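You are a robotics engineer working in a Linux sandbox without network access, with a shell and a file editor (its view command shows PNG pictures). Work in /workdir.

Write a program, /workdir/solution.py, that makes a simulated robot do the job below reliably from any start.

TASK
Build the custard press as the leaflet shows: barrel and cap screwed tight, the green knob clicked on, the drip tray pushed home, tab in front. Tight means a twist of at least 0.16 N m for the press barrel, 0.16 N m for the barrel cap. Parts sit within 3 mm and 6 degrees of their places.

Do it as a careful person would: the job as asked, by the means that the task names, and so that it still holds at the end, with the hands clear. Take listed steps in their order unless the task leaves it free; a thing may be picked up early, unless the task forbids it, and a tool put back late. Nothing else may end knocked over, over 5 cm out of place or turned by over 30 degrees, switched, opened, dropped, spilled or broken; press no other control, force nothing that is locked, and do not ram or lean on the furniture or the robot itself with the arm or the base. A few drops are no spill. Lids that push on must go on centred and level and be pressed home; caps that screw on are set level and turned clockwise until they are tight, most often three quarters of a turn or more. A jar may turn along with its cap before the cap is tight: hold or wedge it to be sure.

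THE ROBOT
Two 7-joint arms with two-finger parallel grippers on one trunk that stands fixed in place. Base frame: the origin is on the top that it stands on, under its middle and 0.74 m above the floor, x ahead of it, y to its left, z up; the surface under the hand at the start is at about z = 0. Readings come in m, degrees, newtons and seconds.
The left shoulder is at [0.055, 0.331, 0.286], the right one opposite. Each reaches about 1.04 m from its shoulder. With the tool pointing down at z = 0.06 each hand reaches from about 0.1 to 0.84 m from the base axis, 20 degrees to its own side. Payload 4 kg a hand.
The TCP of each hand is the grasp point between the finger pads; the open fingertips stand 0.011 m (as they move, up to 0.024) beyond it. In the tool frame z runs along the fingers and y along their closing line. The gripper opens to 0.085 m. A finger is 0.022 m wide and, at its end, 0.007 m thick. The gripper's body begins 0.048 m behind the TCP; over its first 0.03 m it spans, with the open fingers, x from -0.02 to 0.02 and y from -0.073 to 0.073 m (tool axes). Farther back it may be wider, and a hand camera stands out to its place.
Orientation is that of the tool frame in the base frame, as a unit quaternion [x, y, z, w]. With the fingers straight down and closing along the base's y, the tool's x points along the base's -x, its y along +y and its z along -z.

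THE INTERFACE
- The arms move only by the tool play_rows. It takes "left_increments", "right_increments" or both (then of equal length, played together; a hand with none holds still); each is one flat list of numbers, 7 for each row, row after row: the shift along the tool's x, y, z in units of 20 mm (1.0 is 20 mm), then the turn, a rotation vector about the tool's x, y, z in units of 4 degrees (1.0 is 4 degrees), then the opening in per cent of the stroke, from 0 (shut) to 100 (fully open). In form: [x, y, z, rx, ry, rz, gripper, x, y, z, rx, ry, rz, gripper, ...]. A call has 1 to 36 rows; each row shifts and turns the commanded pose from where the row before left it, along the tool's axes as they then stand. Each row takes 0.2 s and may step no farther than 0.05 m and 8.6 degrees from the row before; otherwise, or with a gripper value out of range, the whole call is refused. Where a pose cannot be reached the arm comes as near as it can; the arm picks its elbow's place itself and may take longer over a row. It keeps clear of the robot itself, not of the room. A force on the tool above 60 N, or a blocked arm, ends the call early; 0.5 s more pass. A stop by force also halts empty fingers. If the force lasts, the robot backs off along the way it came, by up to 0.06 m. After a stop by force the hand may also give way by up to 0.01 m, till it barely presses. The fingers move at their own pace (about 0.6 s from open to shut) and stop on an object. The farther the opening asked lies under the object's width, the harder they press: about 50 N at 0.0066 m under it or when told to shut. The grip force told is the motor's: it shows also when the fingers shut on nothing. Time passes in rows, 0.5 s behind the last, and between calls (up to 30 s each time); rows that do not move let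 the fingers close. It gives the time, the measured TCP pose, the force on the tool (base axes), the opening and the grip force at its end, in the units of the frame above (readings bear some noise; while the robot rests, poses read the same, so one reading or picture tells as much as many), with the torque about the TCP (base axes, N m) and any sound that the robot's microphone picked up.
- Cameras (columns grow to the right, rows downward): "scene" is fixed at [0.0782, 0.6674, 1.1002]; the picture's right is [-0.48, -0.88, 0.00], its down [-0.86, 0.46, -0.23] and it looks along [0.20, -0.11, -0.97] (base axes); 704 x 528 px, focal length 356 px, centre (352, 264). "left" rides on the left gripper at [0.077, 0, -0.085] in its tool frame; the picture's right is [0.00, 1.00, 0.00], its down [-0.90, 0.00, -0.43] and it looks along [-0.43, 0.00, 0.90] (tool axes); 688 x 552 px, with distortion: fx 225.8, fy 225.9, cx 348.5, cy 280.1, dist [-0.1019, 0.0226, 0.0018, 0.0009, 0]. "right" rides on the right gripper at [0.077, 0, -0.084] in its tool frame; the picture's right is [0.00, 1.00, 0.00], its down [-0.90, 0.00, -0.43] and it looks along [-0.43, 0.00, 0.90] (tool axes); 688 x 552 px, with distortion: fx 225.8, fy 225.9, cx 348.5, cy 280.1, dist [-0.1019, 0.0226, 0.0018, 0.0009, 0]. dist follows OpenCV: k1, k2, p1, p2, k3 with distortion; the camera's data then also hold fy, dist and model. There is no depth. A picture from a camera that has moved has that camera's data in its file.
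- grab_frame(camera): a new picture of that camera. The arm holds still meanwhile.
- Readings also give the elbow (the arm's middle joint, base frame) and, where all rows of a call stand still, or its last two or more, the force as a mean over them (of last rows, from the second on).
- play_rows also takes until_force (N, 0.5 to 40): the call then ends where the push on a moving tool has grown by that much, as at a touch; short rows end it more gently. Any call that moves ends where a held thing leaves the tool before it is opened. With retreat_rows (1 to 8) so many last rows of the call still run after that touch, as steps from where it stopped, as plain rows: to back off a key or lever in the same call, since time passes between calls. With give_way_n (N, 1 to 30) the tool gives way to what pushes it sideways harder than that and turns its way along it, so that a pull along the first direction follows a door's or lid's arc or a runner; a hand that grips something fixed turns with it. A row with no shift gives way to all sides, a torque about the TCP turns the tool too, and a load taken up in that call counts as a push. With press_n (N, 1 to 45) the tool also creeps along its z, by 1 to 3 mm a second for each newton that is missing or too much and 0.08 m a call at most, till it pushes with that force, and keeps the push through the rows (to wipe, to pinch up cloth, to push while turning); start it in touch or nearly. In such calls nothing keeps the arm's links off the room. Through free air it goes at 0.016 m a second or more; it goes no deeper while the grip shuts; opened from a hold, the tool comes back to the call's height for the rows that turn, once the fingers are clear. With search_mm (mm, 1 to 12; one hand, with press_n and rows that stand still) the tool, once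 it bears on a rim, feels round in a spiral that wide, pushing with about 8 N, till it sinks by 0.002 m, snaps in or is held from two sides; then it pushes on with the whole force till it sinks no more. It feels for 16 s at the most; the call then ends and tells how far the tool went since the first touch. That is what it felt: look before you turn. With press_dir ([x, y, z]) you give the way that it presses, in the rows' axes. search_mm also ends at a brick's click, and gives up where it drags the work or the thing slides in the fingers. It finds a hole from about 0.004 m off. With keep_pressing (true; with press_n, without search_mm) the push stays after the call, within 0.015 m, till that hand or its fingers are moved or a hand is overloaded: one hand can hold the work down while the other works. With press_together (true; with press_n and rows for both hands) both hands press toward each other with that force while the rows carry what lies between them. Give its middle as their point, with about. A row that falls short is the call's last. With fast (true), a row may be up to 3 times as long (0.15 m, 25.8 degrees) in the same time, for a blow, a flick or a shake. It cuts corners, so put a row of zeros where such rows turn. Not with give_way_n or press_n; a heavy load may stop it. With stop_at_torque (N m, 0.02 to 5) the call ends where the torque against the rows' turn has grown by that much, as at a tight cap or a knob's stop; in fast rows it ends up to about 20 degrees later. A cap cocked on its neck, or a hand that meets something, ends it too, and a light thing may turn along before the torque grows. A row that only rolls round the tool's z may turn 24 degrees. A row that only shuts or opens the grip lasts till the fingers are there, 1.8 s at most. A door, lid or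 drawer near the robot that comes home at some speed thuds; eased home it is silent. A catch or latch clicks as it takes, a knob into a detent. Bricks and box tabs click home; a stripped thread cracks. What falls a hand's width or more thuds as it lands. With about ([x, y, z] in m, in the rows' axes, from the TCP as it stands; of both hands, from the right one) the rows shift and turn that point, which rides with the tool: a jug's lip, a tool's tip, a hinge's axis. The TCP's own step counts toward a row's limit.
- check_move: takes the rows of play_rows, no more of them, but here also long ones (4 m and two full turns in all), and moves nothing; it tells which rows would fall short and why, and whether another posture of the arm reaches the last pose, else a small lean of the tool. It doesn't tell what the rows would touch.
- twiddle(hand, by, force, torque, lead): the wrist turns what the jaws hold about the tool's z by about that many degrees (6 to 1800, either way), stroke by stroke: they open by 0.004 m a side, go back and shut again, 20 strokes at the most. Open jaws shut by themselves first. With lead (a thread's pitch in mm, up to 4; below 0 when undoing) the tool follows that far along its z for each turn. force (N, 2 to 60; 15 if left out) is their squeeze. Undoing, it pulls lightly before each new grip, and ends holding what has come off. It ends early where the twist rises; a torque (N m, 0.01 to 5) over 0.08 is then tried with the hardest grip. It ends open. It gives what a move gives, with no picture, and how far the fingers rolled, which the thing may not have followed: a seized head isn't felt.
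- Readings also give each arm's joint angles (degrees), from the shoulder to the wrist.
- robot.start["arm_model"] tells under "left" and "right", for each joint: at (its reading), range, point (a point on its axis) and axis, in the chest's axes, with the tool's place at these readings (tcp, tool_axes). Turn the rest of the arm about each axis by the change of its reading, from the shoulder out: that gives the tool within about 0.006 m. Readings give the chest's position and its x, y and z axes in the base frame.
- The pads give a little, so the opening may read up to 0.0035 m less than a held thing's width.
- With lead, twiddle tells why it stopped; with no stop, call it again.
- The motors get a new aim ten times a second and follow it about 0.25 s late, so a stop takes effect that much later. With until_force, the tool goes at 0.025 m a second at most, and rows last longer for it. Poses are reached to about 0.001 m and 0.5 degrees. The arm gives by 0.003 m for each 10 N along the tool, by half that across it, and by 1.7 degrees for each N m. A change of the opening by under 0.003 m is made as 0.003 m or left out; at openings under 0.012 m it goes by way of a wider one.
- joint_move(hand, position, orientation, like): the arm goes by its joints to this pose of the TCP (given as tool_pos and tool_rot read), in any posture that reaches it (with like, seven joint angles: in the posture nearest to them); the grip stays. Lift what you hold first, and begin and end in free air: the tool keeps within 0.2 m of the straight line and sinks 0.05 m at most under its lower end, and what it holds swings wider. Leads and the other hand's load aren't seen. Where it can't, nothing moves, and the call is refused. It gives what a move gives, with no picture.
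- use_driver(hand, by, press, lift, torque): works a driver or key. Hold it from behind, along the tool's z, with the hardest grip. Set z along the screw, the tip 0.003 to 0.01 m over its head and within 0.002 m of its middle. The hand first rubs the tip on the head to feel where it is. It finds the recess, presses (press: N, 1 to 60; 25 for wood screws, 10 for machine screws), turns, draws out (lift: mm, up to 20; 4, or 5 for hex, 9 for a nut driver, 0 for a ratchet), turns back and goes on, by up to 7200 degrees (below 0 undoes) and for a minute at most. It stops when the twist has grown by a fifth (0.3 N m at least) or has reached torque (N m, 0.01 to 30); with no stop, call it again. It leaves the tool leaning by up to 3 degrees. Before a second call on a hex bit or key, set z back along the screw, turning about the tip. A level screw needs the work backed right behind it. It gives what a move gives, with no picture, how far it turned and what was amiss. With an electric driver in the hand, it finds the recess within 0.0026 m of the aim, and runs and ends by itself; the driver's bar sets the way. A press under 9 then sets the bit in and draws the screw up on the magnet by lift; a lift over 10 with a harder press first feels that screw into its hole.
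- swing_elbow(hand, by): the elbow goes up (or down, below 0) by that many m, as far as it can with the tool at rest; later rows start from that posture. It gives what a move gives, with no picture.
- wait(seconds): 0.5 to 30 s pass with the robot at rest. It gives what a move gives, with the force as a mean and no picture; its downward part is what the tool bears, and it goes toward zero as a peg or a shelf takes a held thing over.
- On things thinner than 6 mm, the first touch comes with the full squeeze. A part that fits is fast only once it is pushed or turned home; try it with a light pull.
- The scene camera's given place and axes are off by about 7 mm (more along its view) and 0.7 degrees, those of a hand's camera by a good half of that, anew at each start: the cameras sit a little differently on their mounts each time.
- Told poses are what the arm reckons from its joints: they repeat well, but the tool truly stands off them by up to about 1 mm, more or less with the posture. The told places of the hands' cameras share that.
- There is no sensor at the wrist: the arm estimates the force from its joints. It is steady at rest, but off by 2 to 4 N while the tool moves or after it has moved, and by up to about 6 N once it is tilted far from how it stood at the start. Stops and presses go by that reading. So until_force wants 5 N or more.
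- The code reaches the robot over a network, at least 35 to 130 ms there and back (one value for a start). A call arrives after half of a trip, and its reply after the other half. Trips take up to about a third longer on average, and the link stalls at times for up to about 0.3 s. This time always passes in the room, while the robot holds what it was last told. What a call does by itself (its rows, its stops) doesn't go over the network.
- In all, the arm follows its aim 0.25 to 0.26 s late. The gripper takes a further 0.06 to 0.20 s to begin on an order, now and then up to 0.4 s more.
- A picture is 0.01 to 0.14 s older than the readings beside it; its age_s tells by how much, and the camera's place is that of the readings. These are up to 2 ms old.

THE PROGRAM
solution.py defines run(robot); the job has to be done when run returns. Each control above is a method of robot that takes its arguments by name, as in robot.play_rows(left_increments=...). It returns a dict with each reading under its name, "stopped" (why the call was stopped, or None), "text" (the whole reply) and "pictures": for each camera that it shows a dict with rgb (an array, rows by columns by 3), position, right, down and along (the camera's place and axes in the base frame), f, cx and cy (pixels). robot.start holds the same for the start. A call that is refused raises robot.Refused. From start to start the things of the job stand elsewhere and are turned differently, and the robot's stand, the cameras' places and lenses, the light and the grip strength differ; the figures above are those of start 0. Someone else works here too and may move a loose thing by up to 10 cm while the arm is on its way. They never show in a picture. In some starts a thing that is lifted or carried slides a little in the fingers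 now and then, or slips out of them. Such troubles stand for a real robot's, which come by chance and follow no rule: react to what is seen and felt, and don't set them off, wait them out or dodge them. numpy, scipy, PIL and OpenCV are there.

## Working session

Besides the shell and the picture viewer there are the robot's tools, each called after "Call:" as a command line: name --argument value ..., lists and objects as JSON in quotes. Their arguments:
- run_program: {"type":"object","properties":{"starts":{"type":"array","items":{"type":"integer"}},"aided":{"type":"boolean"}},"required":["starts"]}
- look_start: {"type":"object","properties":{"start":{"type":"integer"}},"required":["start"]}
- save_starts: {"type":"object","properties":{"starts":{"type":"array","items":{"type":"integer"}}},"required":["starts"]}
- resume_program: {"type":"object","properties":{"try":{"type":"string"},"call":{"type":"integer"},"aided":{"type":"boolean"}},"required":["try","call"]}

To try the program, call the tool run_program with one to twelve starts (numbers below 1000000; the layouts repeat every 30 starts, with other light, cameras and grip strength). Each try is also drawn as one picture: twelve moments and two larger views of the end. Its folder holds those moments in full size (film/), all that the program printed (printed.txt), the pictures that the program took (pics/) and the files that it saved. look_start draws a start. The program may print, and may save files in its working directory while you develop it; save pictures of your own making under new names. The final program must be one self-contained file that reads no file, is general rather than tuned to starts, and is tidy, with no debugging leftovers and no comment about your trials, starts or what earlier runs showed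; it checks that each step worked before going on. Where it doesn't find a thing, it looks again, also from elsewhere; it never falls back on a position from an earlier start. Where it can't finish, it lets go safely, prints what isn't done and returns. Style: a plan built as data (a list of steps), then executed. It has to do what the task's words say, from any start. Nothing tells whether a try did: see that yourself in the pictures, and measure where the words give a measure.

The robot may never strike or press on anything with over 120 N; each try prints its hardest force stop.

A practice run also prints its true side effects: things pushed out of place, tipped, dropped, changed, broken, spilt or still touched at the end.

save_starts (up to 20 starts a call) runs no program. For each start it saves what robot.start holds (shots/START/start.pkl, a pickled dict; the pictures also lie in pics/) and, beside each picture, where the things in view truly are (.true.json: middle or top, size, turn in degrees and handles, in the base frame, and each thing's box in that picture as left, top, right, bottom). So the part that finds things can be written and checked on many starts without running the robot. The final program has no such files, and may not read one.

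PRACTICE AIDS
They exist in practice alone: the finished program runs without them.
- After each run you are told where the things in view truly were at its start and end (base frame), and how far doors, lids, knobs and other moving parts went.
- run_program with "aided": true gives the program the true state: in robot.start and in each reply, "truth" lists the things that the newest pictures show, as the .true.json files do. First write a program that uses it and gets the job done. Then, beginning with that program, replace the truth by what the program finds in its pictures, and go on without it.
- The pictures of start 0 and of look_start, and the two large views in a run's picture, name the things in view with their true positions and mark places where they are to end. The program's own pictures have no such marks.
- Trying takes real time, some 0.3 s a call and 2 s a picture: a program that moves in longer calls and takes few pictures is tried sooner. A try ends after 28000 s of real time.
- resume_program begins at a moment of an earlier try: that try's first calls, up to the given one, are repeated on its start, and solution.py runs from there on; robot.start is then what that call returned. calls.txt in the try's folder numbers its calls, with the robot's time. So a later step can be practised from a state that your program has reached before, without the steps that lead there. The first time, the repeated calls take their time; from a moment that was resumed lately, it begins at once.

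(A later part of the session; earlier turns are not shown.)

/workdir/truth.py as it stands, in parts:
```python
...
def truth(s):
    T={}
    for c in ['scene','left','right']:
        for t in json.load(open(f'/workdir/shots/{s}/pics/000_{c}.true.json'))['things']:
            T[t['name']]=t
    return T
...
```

```bash
cd /workdir && cat src/50_arm.py src/60_planner.py
```

```text
# ----------------------------------------------------------------------------
# The arms
# ----------------------------------------------------------------------------

STROKE = 0.085


def fingertip(width):
    """How far the fingertips stand beyond the TCP at this opening."""
    return np.sqrt(0.057 ** 2 - (width / 2 - 0.005) ** 2) - 0.0325


def hand_spheres(width):
    """Spheres (x, y, z, radius; tool axes) that cover the pads, and those that cover the rest."""
    tip, half, knuckle = fingertip(width) / MM, width / 2 / MM, 50 + 130 * width
    pads = [(x, half + y, tip - 1.5, 1.5) for x in (-9.5, -3, 3, 9.5) for y in (1.5, 5.5)]
    pads += [(x, half + 7, tip - back, 7) for x in (-4.5, 4.5) for back in (10, 20, 30)]
    body = [(x, y, z, 13) for x in (-8, 8) for y, z in
            ((half + 14, tip - 46), ((half + 14 + knuckle) / 2, tip / 2 - 53), (knuckle, -60), (knuckle, -80))]
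    body += [(0, 14, -68, 22), (-42, 4, -98, 21), (82, 8, -98, 21), (58, 28, -148, 28), (52, 0, -125, 28)]
    body += [(0, 0, -z, 42 if z < 200 else 48) for z in range(115, 330, 35)]
    return [np.vstack([group, np.multiply(group, [1, -1, 1, 1])]) * MM for group in (pads, body)]


class Arm:
    """One arm with its gripper: what it can reach, and how it is moved."""

    def __init__(self, link, name):
        self.link, self.name = link, name
        model = link.readings["arm_model"][name]
        joints = np.array(model["point"]) + link.readings["chest position"]
        self.shoulder = np.r_[joints[0, :2], joints[1, 2]]
        self.upper, self.fore = norm(joints[3] - joints[1]), norm(joints[5] - joints[3])
        self.hand = norm(np.array(model["tcp"]) - model["point"][5])
        self.aim = self.pose
        self.opening = self.width

    def reading(self, what):
        return np.array(self.link.readings[f"{self.name}_{what}"], float)

    @property
    def pose(self):
        return frame(self.reading("tool_pos"), Rotation.from_quat(self.reading("tool_rot")).as_matrix())

    @property
    def width(self):
        return float(self.reading("gripper_width"))

    def bones(self, poses):
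        """Elbow and wrist for tool poses, with the elbow straight above the arm's line."""
        wrist = poses[..., :3, 3] - self.hand * poses[..., :3, 2]
        span = np.clip(norm(wrist - self.shoulder, axis=-1, keepdims=True), 0.15, self.upper + self.fore)
        out = unit(wrist - self.shoulder)
        along = (self.upper ** 2 - self.fore ** 2 + span ** 2) / (2 * span)
        rise = np.sqrt(np.maximum(self.upper ** 2 - along ** 2, 0))
        return self.shoulder + along * out + rise * unit(Z - out * out[..., 2:]), wrist

    def strain(self, poses):
        """For tool poses: near 0 in an easy posture, above 1 beyond the joints' ranges."""
        elbow, wrist = self.bones(poses)
        span = norm(wrist - self.shoulder, axis=-1)
        forearm, tool = unit(wrist - elbow), poses[..., :3, 2]
        side = unit(np.cross(wrist - self.shoulder, Z))
        hinge = unit(np.cross(tool, forearm) + 0.3 * side)
        bend, swivel, roll = (np.degrees(np.arccos(np.clip((a * b).sum(-1), -1, 1)))
                              for a, b in ((forearm, tool), (hinge, side), (hinge, poses[..., :3, 1])))
        out = wrist[..., :2] - self.shoulder[:2]
        bearing = np.abs(np.degrees(np.arctan2(out[..., 1], out[..., 0])))
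        return np.max([(0.29 - span) / 0.036, (span - 0.66) / 0.058, (0.22 - norm(out, axis=-1)) / 0.06,
                       (bearing - 100) / 35, (bend - 95) / 17, (30 - bend) / 35, (swivel - 40) / 50,
                       (roll - 90) / 62, 0 * span], axis=0)

    def polar(self, pose):
        """A tool pose as the wrist's bearing, radius and height and the tool's yaw and leans."""
        wrist = self.bones(pose)[1] - self.shoulder
        yaw, roll, pitch = Rotation.from_matrix((pose @ turn(X, 180))[:3, :3]).as_euler("ZXY", True)
        bearing = heading(wrist)
        return np.array([bearing, norm(wrist[:2]), pose[2, 3], wrap(yaw - bearing), roll, pitch])

    def unpolar(self, values):
        bearing, radius, height, yaw, roll, pitch = values
        pose = turn(Z, yaw + bearing) @ turn(X, roll) @ turn(Y, pitch) @ turn(X, 180)
        pose[:3, 3] = self.shoulder + radius * toward(bearing) + self.hand * pose[:3, 2]
        pose[2, 3] = height
        return pose

    def swing(self, start, goal, count=12, from_here=True):
        """Poses from start to goal that go round the arm's base and unwind the wrist."""
        first = self.polar(start)
        if from_here:
            wound = -self.reading("joint angles")[[4, 6]].sum()
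            first[3] = wound + wrap(first[3] - wound)
        return [self.unpolar(v) for v in np.linspace(first, self.polar(goal), count)]

    def rows(self, path, step, spin):
        """The rows that take the commanded pose along the path, easing in and out."""
        path = [self.aim, *path]
        lengths = [max(norm(b[:3, 3] - a[:3, 3]) / step, norm(rotation_between(a, b)) / spin, 1e-6)
                   for a, b in zip(path, path[1:])]
        marks = np.r_[0, np.cumsum(lengths)]
        count = np.arange(np.ceil(marks[-1]) + 2 * (marks[-1] > 1.5 and step > 0.005))
        pace = np.minimum(1, np.minimum(count + 1, count[::-1] + 1) / 3) if step > 0.005 else count * 0 + 1
        rows, last = [], self.aim
        for mark in np.cumsum(pace) / pace.sum() * marks[-1]:
            i = min(np.searchsorted(marks, mark), len(lengths))
            pose = between(path[i - 1], path[i], (mark - marks[i - 1]) / lengths[i - 1])
            rows.append([*(inv(last) @ pose)[:3, 3] / 0.02, *rotation_between(last, pose) / 4, self.percent])
            last = pose
        return rows

    @property
    def percent(self):
        return float(np.clip(100 * self.opening / STROKE, 0, 100))

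    def play(self, rows, **options):
        """Play rows; tells whether they ran to their end."""
        for first in range(0, len(rows), 36):
            flat = [float(v) for row in rows[first:first + 36] for v in row]
            if self.link.call("play_rows", **{f"{self.name}_increments": flat}, **options)["stopped"]:
                return False
        return True

    def follow(self, path, step=0.035, spin=7.5, **options):
        """Move through the poses; tells whether the tool got to the last one."""
        done = self.play(self.rows(path, step, spin), **options)
        pose, goal = self.pose, path[-1]
        there = norm(pose[:3, 3] - goal[:3, 3]) < 0.005 and norm(rotation_between(pose, goal)) < 2
        self.aim = goal if done and there else pose
        return done and there

    def set_opening(self, width):
        self.opening = width
        self.play([[0] * 6 + [self.percent]])


class Link:
    """The robot, with its newest readings."""

    def __init__(self, robot):
        self.robot, self.readings = robot, dict(robot.start)

    def call(self, control, **arguments):
        reply = getattr(self.robot, control)(**arguments)
        self.readings.update(reply)
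        return reply
# ----------------------------------------------------------------------------
# Choosing grips and ways
# ----------------------------------------------------------------------------

POLE = (np.array([-0.05, 0.0]), 0.045)
POLE_FOOT = Shape(outline=[(0, 0), (62, 0), (62, 30), (45, 110), (0, 110)])
WALL = Shape(boxes=[((-900, 900), (130, 400), (0, 900))])
HOVER = 0.06


class Grip:
    """A way to hold a part: the tool's pose in the part's frame, and the width held."""

    def __init__(self, pose, width, cost):
        self.pose, self.width, self.cost = pose, width, cost
        self.opening = min(STROKE, width + 0.016)


def grips(part):
    for rank, (x, y, z, yaw, width, reach) in enumerate(part.pinches):
        for pitch, share in itertools.product((0, *range(-95, 100, 10)), (1, 0.5)):
            pose = pointing_down(np.array([x, y, z]) * MM, yaw, pitch)
            pose = pose @ shift(z=share * reach * MM - fingertip(width * MM))
            cost = abs(pitch) / 25 + (pitch != 0) + 1.5 * (1 - share) + 0.7 * (rank % 2)
            yield Grip(pose, width * MM, cost)


def spun(part, pose):
    """The poses that are as good as this one: a round part may be turned about its axis."""
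    return np.array([pose @ turn(Z, spin) for spin in range(0, 360 if part.round else 1, 10)])


class Planner:
    """Rates tool poses by reach and by room, among the things whose poses are known."""

    def __init__(self, arm, poses):
        self.arm, self.poses = arm, poses
        self.clutter = None

    def room(self, centres, radii, skip=()):
        """The least gap of each set of spheres to the things."""
        solids = [(part.shape, pose) for part, pose in self.poses.items() if part not in skip]
        solids += [(POLE_FOOT, np.eye(4))] + [(WALL, self.poses[part]) for part in self.poses if part is LEAFLET]
        radii = np.broadcast_to(radii, centres.shape[:-1])
        gaps = np.minimum(norm(centres[..., :2] - POLE[0], axis=-1) - POLE[1] - radii, 0.04)
        for shape, pose in solids:
            near = norm(centres - carry(pose, shape.middle), axis=-1) < shape.radius + radii + 0.04
            if near.any():
                gaps[near] = np.minimum(gaps[near], shape.distance(carry(inv(pose), centres[near])) - radii[near])
        return gaps.min(-1)

    def gaps(self, tools, opening, skip=(), load=None):
        """For tool poses: the gaps to the things and to the table, and how deep they go into clutter.

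        The load is a held part with its pose in the tool's frame.
        """
        spheres = np.vstack(hand_spheres(opening))
        if load:
            skin = carry(load[1], load[0].shape.skin)
            skin = skin[::len(skin) // 80 + 1]
            spheres = np.vstack([spheres, np.c_[skin, np.full(len(skin), 2 * MM)]])
        centres = np.einsum("nij,kj->nki", tools[:, :3, :3], spheres[:, :3]) + tools[:, None, :3, 3]
        elbow, wrist = self.arm.bones(tools)
        centres = np.concatenate([centres, np.linspace(wrist, elbow, 6, axis=1)[:, 1:4]], 1)
        radii = np.r_[spheres[:, 3], [0.055] * 3]
        depth = self.clutter.depth(centres, radii) if self.clutter else np.zeros(len(tools))
        return self.room(centres, radii, skip), (centres[..., 2] - radii).min(1), depth

    def rate(self, tools, opening, part=None, rise=HOVER):
        """The cost of working at each tool pose, coming along the tool and leaving upward."""
        offsets = [tools @ shift(z=-back) for back in (0, 0.015, 0.035, HOVER)]
        offsets += [shift(z=up) @ tools for up in (0.02, rise)]
        strain = np.max([self.arm.strain(offsets[i]) for i in (0, 3, 5)], axis=0)
        cost = np.full(len(tools), np.inf)
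        good = (strain < 1) & (tools[:, 2, 2] < 0.1)
        if good.any():
            gap, height, depth = (values.reshape(len(offsets), -1) for values in
                                  self.gaps(np.vstack([o[good] for o in offsets]), opening, (part,)))
            gap, lean = gap.min(0), 1 + tools[good, 2, 2]
            cost[good] = np.where((gap > 0.5 * MM) & (height.min(0) > 0.5 * MM), 0, np.inf)
            cost[good] += 2 * strain[good] ** 2 + 3 * np.maximum(1 - gap / 0.015, 0) ** 2 + 150 * depth.max(0) + lean
        return cost

    def transfers(self, part, targets, rise=HOVER, steepest=95):
        """Ways to bring the part to one of the targets, the best first: cost, grip, pick and place."""
        ways = []
        for grip in grips(part):
            body = hand_spheres(grip.width)[1]
            if (angle(grip.pose[:3, 2], -Z) > steepest + 1
                    or (part.shape.distance(carry(grip.pose, body[:, :3])) - body[:, 3]).min() < 2 * MM):
                continue
            if sum(way[0] < grip.cost for way in ways) > 3:
                continue
            picks = spun(part, self.poses[part]) @ grip.pose
            first = self.rate(picks, grip.opening, part)
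            if np.isfinite(first.min()):
                places = np.vstack([spun(part, target) for target in targets]) @ grip.pose
                second = self.rate(places, grip.width + 0.008, part, rise)
                ways.append((grip.cost + first.min() + second.min(), grip,
                             picks[first.argmin()], places[second.argmin()]))
        return sorted((way for way in ways if np.isfinite(way[0])), key=lambda way: way[0])

    def route(self, start, goal, opening, load=None):
        """A way from start to goal: up, round the arm's base as low as there is room, and down."""
        skip = load[:1] if load else ()
        best = None
        for level in np.arange(min(start[2, 3], goal[2, 3]), 0.44, 0.02):
            ends = [shift(z=max(0, level - pose[2, 3])) @ pose for pose in (start, goal)]
            swing = np.array(self.arm.swing(*ends, 25))
            gap, height, depth = self.gaps(swing, opening, skip, load)
            wanted = np.minimum(0.02, np.minimum(gap[0], gap[-1]) + 0.004 * np.minimum(np.arange(25), np.arange(25)[::-1]))
            lack = max((wanted - 0.001 - gap).max(), (0.01 - height).max(), depth[2:-2].max(),
                       (self.arm.strain(swing).max() - 1.05) / 50)
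            if best is None or lack < best[0]:
                best = (lack, [*swing[::2], goal])
            if lack <= 0:
                break
        return best[1]

    def viewpoints(self, point, distance, pitches=(0, -15, 15, 30), slant=(-0.25, 0.0)):
        """Tool poses from which the camera sees the point at that distance and slant, with their costs."""
        eye = np.array([0.077, 0, -0.085]) + distance * unit([*slant, 1])
        tools = np.array([pointing_down(point, yaw, pitch) @ frame(-eye)
                          for pitch in pitches for yaw in range(0, 360, 15)])
        gap, height, depth = self.gaps(tools, STROKE)
        strain = np.maximum(self.arm.strain(tools), self.arm.strain(shift(z=0.04) @ tools))
        good = (strain < 0.9) & (gap > 0.02) & (height > 0.03) & (depth <= 0)
        return tools[good], (strain ** 2 + 3 * (1 + tools[:, 2, 2]))[good]
```

```bash
cd /workdir && cat dev/tw.py dev/m0.py dev/e7.py dev/fitgeo.py dev/mont.py truth.py dev/showrun.py; ls runs | tr '\n' ' '
```

```text
import sys; sys.path.insert(0,'/workdir')
import truth as _tr
TN={STAND:'press stand',STEEL_NOZZLE:'steel nozzle',BLUE_NOZZLE:'blue nozzle',RING:'seal ring',PISTON:'press piston',COLLAR:'portion collar',TRAY:'drip tray',BARREL:'press barrel',CAP:'barrel cap',KNOB:'palm knob',HOLDER:'nozzle holder',LEAFLET:'custard press leaflet'}
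def tpose(part,t):
    c=np.array(t['centre']); P=frame(c)@turn(Z,t['yaw'])
    if t['tilt']>20: P=P@turn(Y,t['tilt'])
    off={STAND:(0.027,-0.025,0.037),TRAY:(0,-0.0015,0.018),LEAFLET:(0,0,0.133)}.get(part,(0,0,t['size'][2]/2))
    return P@frame(-np.array(off))
def tworld(s):
    T=_tr.truth(s%30)
    return {p:tpose(p,T[n]) for p,n in TN.items() if n in T}
import os,re,time,pickle
np.set_printoptions(precision=2,suppress=True,linewidth=160)
class M:
    def __init__(s,robot):
        robot.start.setdefault("arm_model",_tr.start(3)["arm_model"]); s.link=Link(robot); s.L,s.R=Arm(s.link,'left'),Arm(s.link,'right'); s.f=open('log.txt','w',buffering=1)
        s.start=int(re.search(r'start(\d+)',os.getcwd()).group(1)); s.W=tworld(s.start); s.P=Planner(s.L,s.W); s.shots=[]; s.n=0; s.prev={}
        call=s.link.call
        def counted(*a,**k): s.n+=1; return call(*a,**k)
        s.link.call=counted
    def log(s,*a): print(f'[{s.n}] %.0f'%s.link.readings['time'],*a,file=s.f)
    def st(s,tag,ref=None):
        r=s.link.readings; L=s.L
        p=(inv(s.W[STAND])@L.pose@(inv(ref) if ref is not None else np.eye(4)))
        extra={k:v for k,v in s.last.items() if not k.startswith(('left_','right_','chest')) and k not in('time','text','pictures','truth')} if hasattr(s,'last') else ''
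        t=[l for l in r['text'].split('\n') if not l.startswith(('left_','right_','chest','time','left joints'))]
        s.log(tag,'pos',p[:3,3]*1000,'tilt',p[:2,2]*57.3,'F',L.reading('ft_force'),'M',L.reading('moment'),'w %.1f'%(L.width*1000),r['left_grasp_force'],t)
    def snap(s,tag):
        r=s.link.call('grab_frame',camera='left'); s.shots.append(dict(cam='left',tag=tag,pic=dict(r['pictures']['left']),truth=r.get('truth'),state={k:v for k,v in s.link.readings.items() if k not in('pictures','text')}))
        pickle.dump(s.shots,open('shots.pkl','wb'))
        if r.get('truth'):
            tr=r['truth']; tr=tr['things'] if isinstance(tr,dict) else tr; T={t['name']:t for t in tr}
            S=tpose(STAND,T['press stand']) if 'press stand' in T else s.W[STAND]
            for p,n in TN.items():
                if n in T and p is not LEAFLET:
                    q=(inv(S if p is not STAND else s.W[STAND])@tpose(p,T[n]))
                    if norm(q[:2,3])<0.12 and norm(q[:3,3]-s.prev.get(n,np.ones(3)))+abs(heading(q[:3,0])-s.prev.get(n+'y',0))>1e-4: s.prev[n]=q[:3,3]; s.prev[n+'y']=heading(q[:3,0]); s.log('   true',n,q[:3,3]*1000,'yaw %.0f'%heading(q[:3,0]),'tilt',T[n]['tilt'])
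    def park(s):
        R=s.R; a=R.unpolar([45,0.19,0.5,-60,0,0]); R.opening=0.0
        R.follow([shift(z=0.1)@R.aim]+R.swing(shift(z=0.1)@R.aim,a)+R.swing(a,R.unpolar([145,0.19,0.5,-90,0,0]))); s.log('park',R.reading('joint angles'),R.pose[:3,3])
    def go(s,goal,load=None):
        ok=s.L.follow(s.P.route(s.L.aim,goal,s.L.opening if not load else s.L.width,load))
        if not ok: s.log('go failed',s.link.readings['stopped'],(s.L.pose-goal)[:3,3])
    def settle(s,goal,n=3):
        L=s.L
        for i in range(n):
            err=inv(L.pose)@goal
            if norm(err[:3,3])<0.0002: break
            L.follow([L.aim@err],step=0.005)
    def pick(s,part,way,squeeze=0.0):
        _,g,pick,place=way; L=s.L; L.opening=g.opening
        s.go(pick@shift(z=-HOVER)); L.follow([pick],step=0.015); s.settle(pick,2); L.set_opening(squeeze)
        held=inv(L.pose)@s.W[part]; held=inv(g.pose)@frame(); s.st('picked '+part.name); L.follow([shift(z=0.05)@L.aim],step=0.02); return held
def run(robot):
    m=M(robot); L,W,P=m.L,m.W,m.P; m.park()
    for az in (90,58,26,-6,-38,-70):
        g=L.unpolar([az,0.22,0.31,0,0,-12]); L.follow(L.swing(L.aim,g)); m.snap('survey')
    c=carry(W[STAND],(0.02,-0.02,0.05)); b=heading(c-L.shoulder)
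    for rel,d,sl in ((120,.22,(-.25,.2)),(45,.32,(0,-.35)),(-45,.22,(-.3,-.2)),(-120,.3,(0.1,.35)),(0,.24,(-.1,0))):
        T,cost=P.viewpoints(c,d,slant=sl)
        if not len(T): m.log('none',rel); continue
        g=T[np.argmin(cost+np.array([abs(wrap(heading(t[:3,0])-b-rel))/40 for t in T]))]; m.go(g); m.snap('calib'); m.log(L.polar(g))
import sys,pickle; sys.path.insert(0,'/workdir/dev')
from mont import mont
for f in ('10_geometry','20_shape'): exec(open(f'/workdir/src/{f}.py').read())
np.set_printoptions(precision=3,suppress=True,linewidth=160)
from scipy.optimize import least_squares
class V:
    def __init__(s,sh):
        p=s.pic=sh['pic']; s.img=p['rgb'].astype(np.float32); s.hand=sh['cam']
        s.cam=frame(p['position'],Rotation.from_matrix(np.array([p['right'],p['down'],p['along']]).T).as_matrix())
        s.tool=frame(sh['state'][s.hand+'_tool_pos'],Rotation.from_quat(sh['state'][s.hand+'_tool_rot']).as_matrix()); s.state=sh['state']
    def proj(s,q):
        p=s.pic; x=q[...,0]/q[...,2]; y=q[...,1]/q[...,2]
        k1,k2,p1,p2,k3=p['dist']; r2=x*x+y*y; g=1+k1*r2+k2*r2*r2
        x,y=x*g+2*p1*x*y+p2*(r2+2*x*x),y*g+p1*(r2+2*y*y)+2*p2*x*y
        return np.stack([p['f']*x+p['cx'],p['fy']*y+p['cy']],-1)
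    def peaks(s,uv,n,reach):
        t=np.arange(-reach-1,reach+1.01,0.25); tn=n[:,::-1]*[1,-1]
        pr=0
        for k in(-1,0,1):
            P=(uv[:,None]+k*tn[:,None]+t[None,:,None]*n[:,None]).astype(np.float32)
            pr=pr+cv2.remap(s.img,P[...,0],P[...,1],cv2.INTER_CUBIC)/3
        g=norm(pr[:,4:]-pr[:,:-4],axis=-1); t=t[2:-2]
        pk=np.zeros_like(g,bool); pk[:,1:-1]=(g[:,1:-1]>g[:,:-2])&(g[:,1:-1]>=g[:,2:])
        sc=np.where(pk,g*np.exp(-(t/reach)**2),0); i=np.clip(sc.argmax(1),1,len(t)-2); r=np.arange(len(uv))
        a,b,c=g[r,i-1],g[r,i],g[r,i+1]
        return t[i]+0.25*np.clip(0.5*(a-c)/np.minimum(a-2*b+c,-1e-6),-1,1),np.where(sc.max(1)>0,b,0)
def fixed_marks(shape,eye,counts):
    P=[];T=[];I=[]
    for k,(x,y,r,z) in enumerate(shape.circles):
        a=np.linspace(0,2*np.pi,48,False); P.append(np.c_[x+r*np.cos(a),y+r*np.sin(a),z+0*a]);T.append(np.c_[-np.sin(a),np.cos(a),0*a])
    lines=list(shape.lines)
    for (r0,z0),(r1,z1) in shape.flanks:
        c=np.clip((r0+(r1-r0)*(eye[2]-z0)/(z1-z0))/max(norm(eye[:2]),MM),-1,1)
        for side in(-1,1):
            o=toward(heading(eye)+side*np.degrees(np.arccos(c))); lines.append((o*r0+Z*z0,o*r1+Z*z1))
    for a,b in lines:
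        P.append(a+np.outer((np.arange(counts)+.5)/counts,b-a)); T.append(np.tile(unit(b-a),(counts,1)))
    return np.vstack(P),np.vstack(T),np.concatenate([np.full(len(p),k) for k,p in enumerate(P)])
def fitgeo(build,par,fixed,views,place,out,reaches=(6,4,2.5,1.5,1.2),counts=20,vmax=315,zoom=3,show=None,sig={},ming=10):
    names=[k for k in par if k not in fixed]; x0=np.array([par[k] for k in names],float); x=x0.copy()
    S=np.array([sig.get(k,5.) for k in names])
    full=lambda x:{**par,**dict(zip(names,x))}
    for reach in reaches:
        q=full(x); sh=build(q); M=[]
        for iv,v in enumerate(views):
            T=place(q,v,iv); eye=inv(T)[:3,3]; P,Tn,I=fixed_marks(sh,eye,counts)
            uv=v.proj(carry(T,P)); d=unit(v.proj(carry(T,P+Tn*1e-4))-uv); n=d[:,::-1]*[1,-1]
            ok=~sh.hides(P,eye)&(uv[:,1]<vmax)&(uv.min(1)>8)&(uv[:,0]<680)
            D=uv[None]-uv[:,None]; al=np.abs((D*d[:,None]).sum(-1)); ac=np.abs((D*n[:,None]).sum(-1))
            amb=((al<8)&(ac<2.5)&(I[None]!=I[:,None])&ok[None]&(np.abs(d@d.T)>0.9)).any(1)
            if reach<3: ok&=~amb
            off,g=v.peaks(uv,n,reach); M.append((ok&(g>ming),uv+n*off[:,None],n,ok))
        def res(x):
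            q=full(x); sh=build(q); r=[]
            for iv,(v,(ok,tg,n,_)) in enumerate(zip(views,M)):
                T=place(q,v,iv); P,_,_=fixed_marks(sh,inv(T)[:3,3],counts)
                r.append(((v.proj(carry(T,P))-tg)*n).sum(1)[ok])
            return np.r_[np.concatenate(r),(x-x0)/S*0.3]
        o=least_squares(res,x,loss='cauchy',f_scale=reach/4,max_nfev=12); x=o.x
        print(reach,len(o.fun),'med',np.median(np.abs(o.fun)).round(3))
    q=full(x); print({k:round(float(v),2) for k,v in q.items()}); sh=build(q); ims=[]
    for iv,v in enumerate(views):
        if show and iv not in show: continue
        T=place(q,v,iv); eye=inv(T)[:3,3]; P,_,_=fixed_marks(sh,eye,counts); uv=v.proj(carry(T,P[~sh.hides(P,eye)]))
        lo=np.maximum(uv.min(0)-8,0).astype(int); hi=(uv.max(0)+8).astype(int)
        im=cv2.resize(v.pic['rgb'][lo[1]:hi[1],lo[0]:hi[0],::-1],None,fx=zoom,fy=zoom,interpolation=cv2.INTER_CUBIC)
        for u in (uv-lo+0.5)*zoom-0.5: cv2.circle(im,tuple(np.round(u).astype(int)),1,(255,0,255),-1)
        ims.append(im)
    mont(ims,min(3,len(ims)),out); return q
def camfix(q,v): return v.cam@nudge([q['cx']*MM,q['cy']*MM,q['cz']*MM,q['ca'],q['cb'],q['cc']])
CAM=dict(cx=0,cy=0,cz=0,ca=0,cb=0,cc=0)
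import cv2,sys,numpy as np
def mont(ims,cols,out,labels=None):
    h=max(i.shape[0] for i in ims); w=max(i.shape[1] for i in ims)
    rows=(len(ims)+cols-1)//cols; M=np.zeros((rows*h,cols*w,3),np.uint8)
    for k,i in enumerate(ims):
        i=i.copy()
        if labels: cv2.putText(i,str(labels[k]),(3,14),0,0.5,(0,0,255),1)
        M[k//cols*h:k//cols*h+i.shape[0],k%cols*w:k%cols*w+i.shape[1]]=i
    cv2.imwrite(out,M)
import json,pickle
names=['press stand','steel nozzle','blue nozzle','seal ring','press piston','portion collar','drip tray','press barrel','barrel cap','palm knob']
def truth(s):
    T={}
    for c in ['scene','left','right']:
        for t in json.load(open(f'/workdir/shots/{s}/pics/000_{c}.true.json'))['things']:
            T[t['name']]=t
    return T
def start(s): return pickle.load(open(f'/workdir/shots/{s}/start.pkl','rb'))
import sys,pickle,cv2; sys.path.insert(0,'/workdir/dev')
from mont import mont
S=pickle.load(open(sys.argv[1]+'/shots.pkl','rb'))
idx=[int(a) for a in sys.argv[3:]] or range(len(S))
mont([S[i]['pic']['rgb'][...,::-1] for i in idx],3 if len(idx)>4 else 2,sys.argv[2],[f"{i} {S[i]['tag']}" for i in idx])
003_start3 004_start25 005_start3 006_start4 007_start12 008_start14 008_start2 009_start2 010_start12 010_start13 011_start13 012_start13 013_start13 014_start13 015_start13 016_start13 017_start13 018_start0 018_start16 018_start19 018_start25 018_start28 018_start31 018_start35 018_start44 018_start48 018_start51 018_start57 018_start7 
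```

```bash
cd /workdir && cat dev/m1.py dev/m3.py dev/m4.py dev/m5.py dev/p1.py
```

```text
def run(robot):
    m=M(robot); L,W,P=m.L,m.W,m.P; m.park(); S=W[STAND]
    # tray
    T=S@shift(0,-.025,.0115); way=P.transfers(TRAY,[T])[0]; held=m.pick(TRAY,way); g=way[1].pose
    m.log('grip',way[1].width,g[:3,2])
    m.go(S@shift(0,-.08,.05)@g,(TRAY,held)); L.follow([S@shift(0,-.08,.025)@g,S@shift(0,-.06,.016)@g],step=0.01); m.settle(S@shift(0,-.06,.016)@g); m.snap('tray in front')
    L.follow([shift(z=-.0045)@L.aim],step=0.002,until_force=6); m.st('tray down',g)
    L.follow([frame(S[:3,1]*.035)@L.aim],step=0.004,until_force=6); m.st('tray in',g)
    L.set_opening(way[1].width+.008); L.follow([L.aim@shift(z=-.05)]); m.snap('tray released'); L.opening=0
    pushes=np.array([S@pointing_down((0,-.044,.032),yaw,0)@shift(x=-.011*np.sin(np.radians(yaw)),z=-fingertip(0)) for yaw in (90,270)])
    c=[L.strain(p) for p in pushes]; p=pushes[int(np.argmin(c))]; back=frame(-S[:3,1]*.035)@p
    m.go(shift(z=.05)@back); L.follow([back],step=0.015); L.follow([frame(-S[:3,1]*.003)@p],step=0.004,until_force=6); m.st('pushed'); m.snap('pushed -3')
    L.follow([frame(S[:3,1]*.001)@p],step=0.001,until_force=6); m.st('pushed'); m.snap('pushed +1')
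    L.follow([back,shift(z=.06)@back]); W[TRAY]=S@shift(z=.0105)
    for part,T,drop in ((STEEL_NOZZLE,S@shift(z=.049),.003),(BLUE_NOZZLE,S@shift(.086,0,.041),.003),(RING,S@shift(z=.082),.002)):
        way=P.transfers(part,[shift(z=drop+.002)@T])[0]; held=m.pick(part,way,0.0408 if part is RING else 0); g=way[1].pose; place=shift(z=-.002)@way[3]
        m.go(shift(z=.04)@place,(part,held)); m.snap(part.name+' above'); L.follow([shift(z=.012)@place],step=0.01); m.settle(shift(z=.012)@place)
        L.follow([shift(z=-.012)@L.aim],step=0.002,until_force=6); m.st('lowered',g)
        L.set_opening(way[1].width+.012); L.follow([L.aim@shift(z=-.06)]); m.snap(part.name+' placed'); W[part]=T
    part=BARREL; T=S@shift(z=.07); way=P.transfers(part,[T],steepest=0)[0]; held=m.pick(part,way); g=way[1].pose; place=way[3]
    m.go(shift(z=.03)@place,(part,held)); m.settle(shift(z=.03)@place); m.snap('barrel above')
    L.follow([shift(z=-.035)@L.aim],step=0.0015,until_force=6); m.st('barrel lowered',g); m.snap('barrel lowered')
    L.play([[0]*7]*5,press_n=8,search_mm=4); L.aim=L.pose; m.st('searched',g); m.snap('barrel searched')
    m.link.call('twiddle',hand='left',by=720,force=30,torque=0.25,lead=3); L.aim=L.pose; m.st('twiddled',g); m.snap('twiddled')
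    m.log(m.link.readings['text'])
def run(robot):
    m=M(robot); L,W,P=m.L,m.W,m.P; S=W[STAND]; W[TRAY]=S@shift(0,-.005,.012); W[STEEL_NOZZLE]=S@shift(z=.049); W[BLUE_NOZZLE]=S@shift(.086,0,.041)
    part=RING; T=S@shift(z=.082)
    way=[w for w in P.transfers(part,[shift(z=.0045)@T],steepest=0) if w[1].pose[2,3]<0.02][0]; held=m.pick(part,way,0.0408); g=way[1].pose; place=shift(z=-.001)@way[3]; m.log(g[2,3])
    m.go(shift(z=.04)@place,(part,held)); m.snap(part.name+' above'); L.follow([shift(z=.006)@place],step=0.01); m.settle(shift(z=.006)@place)
    L.follow([shift(z=-.006)@L.aim],step=0.002,until_force=6); m.st('lowered',g); m.snap('ring lowered')
    L.set_opening(.06); m.snap('ring released'); L.follow([L.aim@shift(z=-.06)]); m.snap(part.name+' placed'); W[part]=T
    def put(part,z,name):
        T=S@shift(z=z); way=P.transfers(part,[T],rise=0.12)[0]; held=m.pick(part,way); g=way[1].pose; place=way[3]; W[part]=T
        return held,g,place
    def screw(g):
        for k in range(3):
            r=m.link.call('twiddle',hand='left',by=540 if k==0 else 90,force=30,torque=0.25,lead=2); L.aim=L.pose; L.opening=L.width; m.st('twiddled',g); m.snap('twiddled')
            if r['stopped'] and k: break
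    def lower(part,g,d1,d2):
        z=L.pose[2,3]; L.follow([shift(z=-d1)@L.aim],step=0.0015,until_force=6); m.st(part.name+' lowered',g); m.snap(part.name+' lowered')
        if m.link.readings['stopped']:
            L.play([[0]*7]*5,press_n=8,search_mm=4); L.aim=L.pose; m.st('searched',g); m.snap(part.name+' searched')
        if d2: L.follow([shift(z=-d2)@L.aim],step=0.003,until_force=6); m.st(part.name+' down',g); m.snap(part.name+' down')
    held,g,place=put(BARREL,.073,'barrel')
    m.go(shift(z=.025)@place,(BARREL,held)); m.settle(shift(z=.02)@place); m.snap('barrel above')
    L.follow([shift(z=-.025)@L.aim],step=0.0015,until_force=6); m.st('barrel lowered',g); m.snap('barrel lowered')
    screw(g)
    L.follow([L.aim@shift(z=-.08)]); m.snap('barrel done')
    held,g,place=put(PISTON,.088,'piston')
    m.go(shift(z=.1)@place,(PISTON,held)); m.settle(shift(z=.085)@place); m.snap('piston above')
    lower(PISTON,g,.02,.08)
    L.set_opening(.03);L.follow([L.aim@shift(z=-.08)]); m.snap('piston done'); W[PISTON]=S@shift(z=.085)
    held,g,place=put(CAP,.158,'cap')
    m.go(shift(z=.06)@place,(CAP,held)); m.settle(shift(z=.045)@place); m.snap('cap above')
    lower(CAP,g,.018,.04)
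    screw(g); L.follow([L.aim@shift(z=-.08)]); m.snap('cap done'); W[CAP]=S@shift(z=.154)
    held,g,place=put(COLLAR,.173,'collar')
    m.go(shift(z=.06)@place,(COLLAR,held)); m.settle(shift(z=.041)@place); m.snap('collar above')
    lower(COLLAR,g,.014,.04); L.set_opening(.04);L.follow([L.aim@shift(z=-.08)]); m.snap('collar done')
    held,g,place=put(KNOB,.2,'knob')
    m.go(shift(z=.04)@place,(KNOB,held)); m.settle(shift(z=.014)@place); m.snap('knob above')
    lower(KNOB,g,.02,0)
    for f in (10,20,30,45):
        L.play([[0]*7]*10,press_n=f); L.aim=L.pose; m.st(f'pressed {f}',g); m.snap('knob pressed')
    L.set_opening(.06);L.follow([L.aim@shift(z=-.08)]); m.snap('knob done')
def run(robot):
    m=M(robot); L,W,P=m.L,m.W,m.P; S=W[STAND]; W[TRAY]=S@shift(0,-.005,.012); W[STEEL_NOZZLE]=S@shift(z=.049); W[BLUE_NOZZLE]=S@shift(.086,0,.041)
    W[RING]=S@shift(z=.082); W[BARREL]=S@shift(z=.0665)
    def put(part,z,name):
        T=S@shift(z=z); way=P.transfers(part,[T],rise=0.12)[0]; held=m.pick(part,way); g=way[1].pose; place=way[3]; W[part]=T
        return held,g,place
    def screw(g,ladder):
        for k in range(4):
            r=m.link.call('twiddle',hand='left',by=1200,force=30,torque=0.25,lead=2); L.aim=L.pose; L.opening=L.width; m.st('twiddled',g); m.snap('twiddled')
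            if r['stopped']: break
        for t in ladder:
            r=m.link.call('twiddle',hand='left',by=20,force=30,torque=t,lead=2); L.aim=L.pose; L.opening=L.width; m.st(f'twiddled {t}',g); m.snap('twiddled')
    def lower(part,g,d1,d2):
        ok=L.follow([shift(z=-d1)@L.aim],step=0.0015,until_force=6); m.st(part.name+' lowered',g); m.snap(part.name+' lowered')
        if not ok:
            L.play([[0]*7]*5,press_n=8,search_mm=4); L.aim=L.pose; m.st('searched',g); m.snap(part.name+' searched')
        if d2: L.follow([shift(z=-d2)@L.aim],step=0.003,until_force=6); m.st(part.name+' down',g); m.snap(part.name+' down')
    g=next(grips(BARREL)).pose
    L.follow([L.aim@shift(z=-.08)]); m.snap('barrel done')
    held,g,place=put(PISTON,.088,'piston')
    m.go(shift(z=.1)@place,(PISTON,held)); m.settle(shift(x=0.0016,y=0.0012,z=.085)@place); m.snap('piston above')
    lower(PISTON,g,.02,.08)
    L.set_opening(.03);L.follow([L.aim@shift(z=-.08)]); m.snap('piston done'); W[PISTON]=S@shift(z=.088)
    held,g,place=put(CAP,.158,'cap')
    m.go(shift(z=.07)@place,(CAP,held)); m.settle(shift(x=0.0016,y=0.0012,z=.06)@place); m.snap('cap above')
    lower(CAP,g,.02,.05)
    screw(g,(0.3,0.45,0.7)); L.follow([L.aim@shift(z=-.08)]); m.snap('cap done'); W[CAP]=S@shift(z=.154)
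    held,g,place=put(COLLAR,.171,'collar')
    m.go(shift(z=.07)@place,(COLLAR,held)); m.settle(shift(x=0.0016,y=0.0012,z=.046)@place); m.snap('collar above')
    lower(COLLAR,g,.014,.04); L.set_opening(.04);L.follow([L.aim@shift(z=-.08)]); m.snap('collar done')
    held,g,place=put(KNOB,.2,'knob')
    m.go(shift(z=.04)@place,(KNOB,held)); m.settle(shift(x=0.0016,y=0.0012,z=.017)@place); m.snap('knob above')
    lower(KNOB,g,.012,0.02)
    for f in (20,30):
        L.play([[0]*7]*10,press_n=f); L.aim=L.pose; m.st(f'pressed {f}',g); m.snap('knob pressed')
    L.set_opening(.06);L.follow([L.aim@shift(z=-.08)]); m.snap('knob done')
def run(robot):
    m=M(robot); L=m.L
    def roll(tag,n=5,**k):
        L.play([[0,0,0,0,0,0.25,L.percent]]*n+[[0]*6+[L.percent]]*3,**k); L.aim=L.pose; m.log(tag,L.reading('moment'),L.reading('ft_force'),'yaw %.1f'%heading(L.pose[:3,0]),[l for l in m.link.readings['text'].split('\n') if l.startswith(('heard','stopped'))])
    L.follow([L.aim@turn(Z,-60)])
    for k in range(3): roll('free')
    L.set_opening(0); m.snap('a')
    for k in range(3): roll('held',3); m.snap('b')
    for f in (10,20,35):
        for k in range(2): roll(f'press {f}',4,press_n=f); m.snap('c')
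import time
for f in ('10_geometry','20_shape','30_parts','50_arm','60_planner'): exec(open(f'/workdir/src/{f}.py').read())
exec(open('/workdir/dev/tw.py').read())
SEAT={TRAY:shift(0,-.018,.0115),STEEL_NOZZLE:shift(z=.053),BLUE_NOZZLE:shift(.086,0,.045),RING:shift(z=.086),BARREL:shift(z=.070),PISTON:shift(z=.088),CAP:shift(z=.152),COLLAR:shift(z=.168),KNOB:shift(z=.2)}
class R: start=_tr.start(3)
L=Arm(Link(R),'left')
for s in range(30):
    t=time.time(); W=tworld(s); P=Planner(L,W); out=[]
    for part,seat in SEAT.items():
        if part not in W: out.append('?'); continue
        T=W[STAND]@seat; w=P.transfers(part,[T])
        out.append('%s %.1f/%d'%(part.name[:6],w[0][0],angle(w[0][1].pose[:3,2],-Z)+.5) if w else part.name[:6].upper()+' NONE')
        W[part]=T
    print(s,' | '.join(out),'%.0fs'%(time.time()-t))
```

```bash
cd /workdir && python dev/showrun.py runs/018_start0 v/a.png 0 1 2 3 4 5 && python dev/showrun.py runs/018_start44 v/b.png 1 2 3 6 7 8 && python -c "
import truth
for s in (0,14):
  for n,t in truth.truth(s).items(): print(s,n,t['centre'],t['size'],t['yaw'],t['tilt'])
"
```

```text
0 press stand [0.395, 0.535, 0.037] [0.178, 0.15, 0.074] -104.0 0
0 steel nozzle [0.162, 0.883, 0.018] [0.047, 0.047, 0.036] 28.0 0
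0 blue nozzle [0.085, 0.781, 0.018] [0.047, 0.047, 0.036] 164.0 0
0 seal ring [0.235, 0.815, 0.046] [0.047, 0.047, 0.006] 90.0 0
0 press piston [0.275, 0.342, 0.062] [0.041, 0.041, 0.124] 84.0 0
0 portion collar [0.26, 0.427, 0.01] [0.024, 0.024, 0.02] -109.0 0
0 drip tray [0.201, 0.604, 0.018] [0.078, 0.085, 0.036] 114.0 0
0 press barrel [0.171, 0.352, 0.028] [0.06, 0.06, 0.095] 68.0 95
0 barrel cap [0.435, 0.705, 0.009] [0.059, 0.059, 0.018] 97.0 0
0 palm knob [0.4, 0.841, 0.016] [0.042, 0.042, 0.032] 64.0 0
0 brown egg [0.314, -0.084, 0.036] [0.044, 0.044, 0.057] 90.0 0
0 lifting knob [0.32, 0.08, 0.018] [0.036, 0.036, 0.035] 90.0 0
0 long sleeve [0.255, 0.06, 0.03] [0.025, 0.025, 0.061] 90.0 0
0 short sleeve [0.255, 0.123, 0.015] [0.025, 0.025, 0.03] 90.0 0
14 press stand [0.235, 0.463, 0.037] [0.178, 0.15, 0.074] 175.0 0
14 steel nozzle [0.119, 0.789, 0.016] [0.047, 0.047, 0.036] -79.0 58
14 blue nozzle [0.358, 0.633, 0.018] [0.047, 0.047, 0.036] 94.0 0
14 seal ring [0.171, 0.667, 0.046] [0.047, 0.047, 0.006] 101.0 0
14 press piston [0.162, 0.316, 0.062] [0.041, 0.041, 0.124] 84.0 0
14 portion collar [0.356, 0.348, 0.01] [0.024, 0.024, 0.02] -84.0 0
14 drip tray [0.257, 0.314, 0.018] [0.078, 0.085, 0.036] -111.0 0
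14 press barrel [0.103, 0.209, 0.028] [0.06, 0.06, 0.095] 95.0 95
14 barrel cap [0.271, 0.632, 0.009] [0.059, 0.059, 0.018] 89.0 0
14 palm knob [0.325, 0.743, 0.016] [0.042, 0.042, 0.032] 86.0 0
14 nozzle holder [0.171, 0.667, 0.023] [0.2, 0.06, 0.046] -78.0 0
14 small cracker sandwich [0.21, 0.94, 0.011] [0.051, 0.051, 0.022] -85.0 0
14 lifting knob [0.27, -0.07, 0.018] [0.036, 0.036, 0.035] 90.0 0
14 custard pot [0.305, 0.94, 0.015] [0.052, 0.052, 0.029] -90.0 0
14 fried spring roll [0.095, 0.94, 0.012] [0.084, 0.034, 0.024] -6.0 0
14 short sleeve [0.205, -0.027, 0.015] [0.025, 0.025, 0.03] 90.0 0
```

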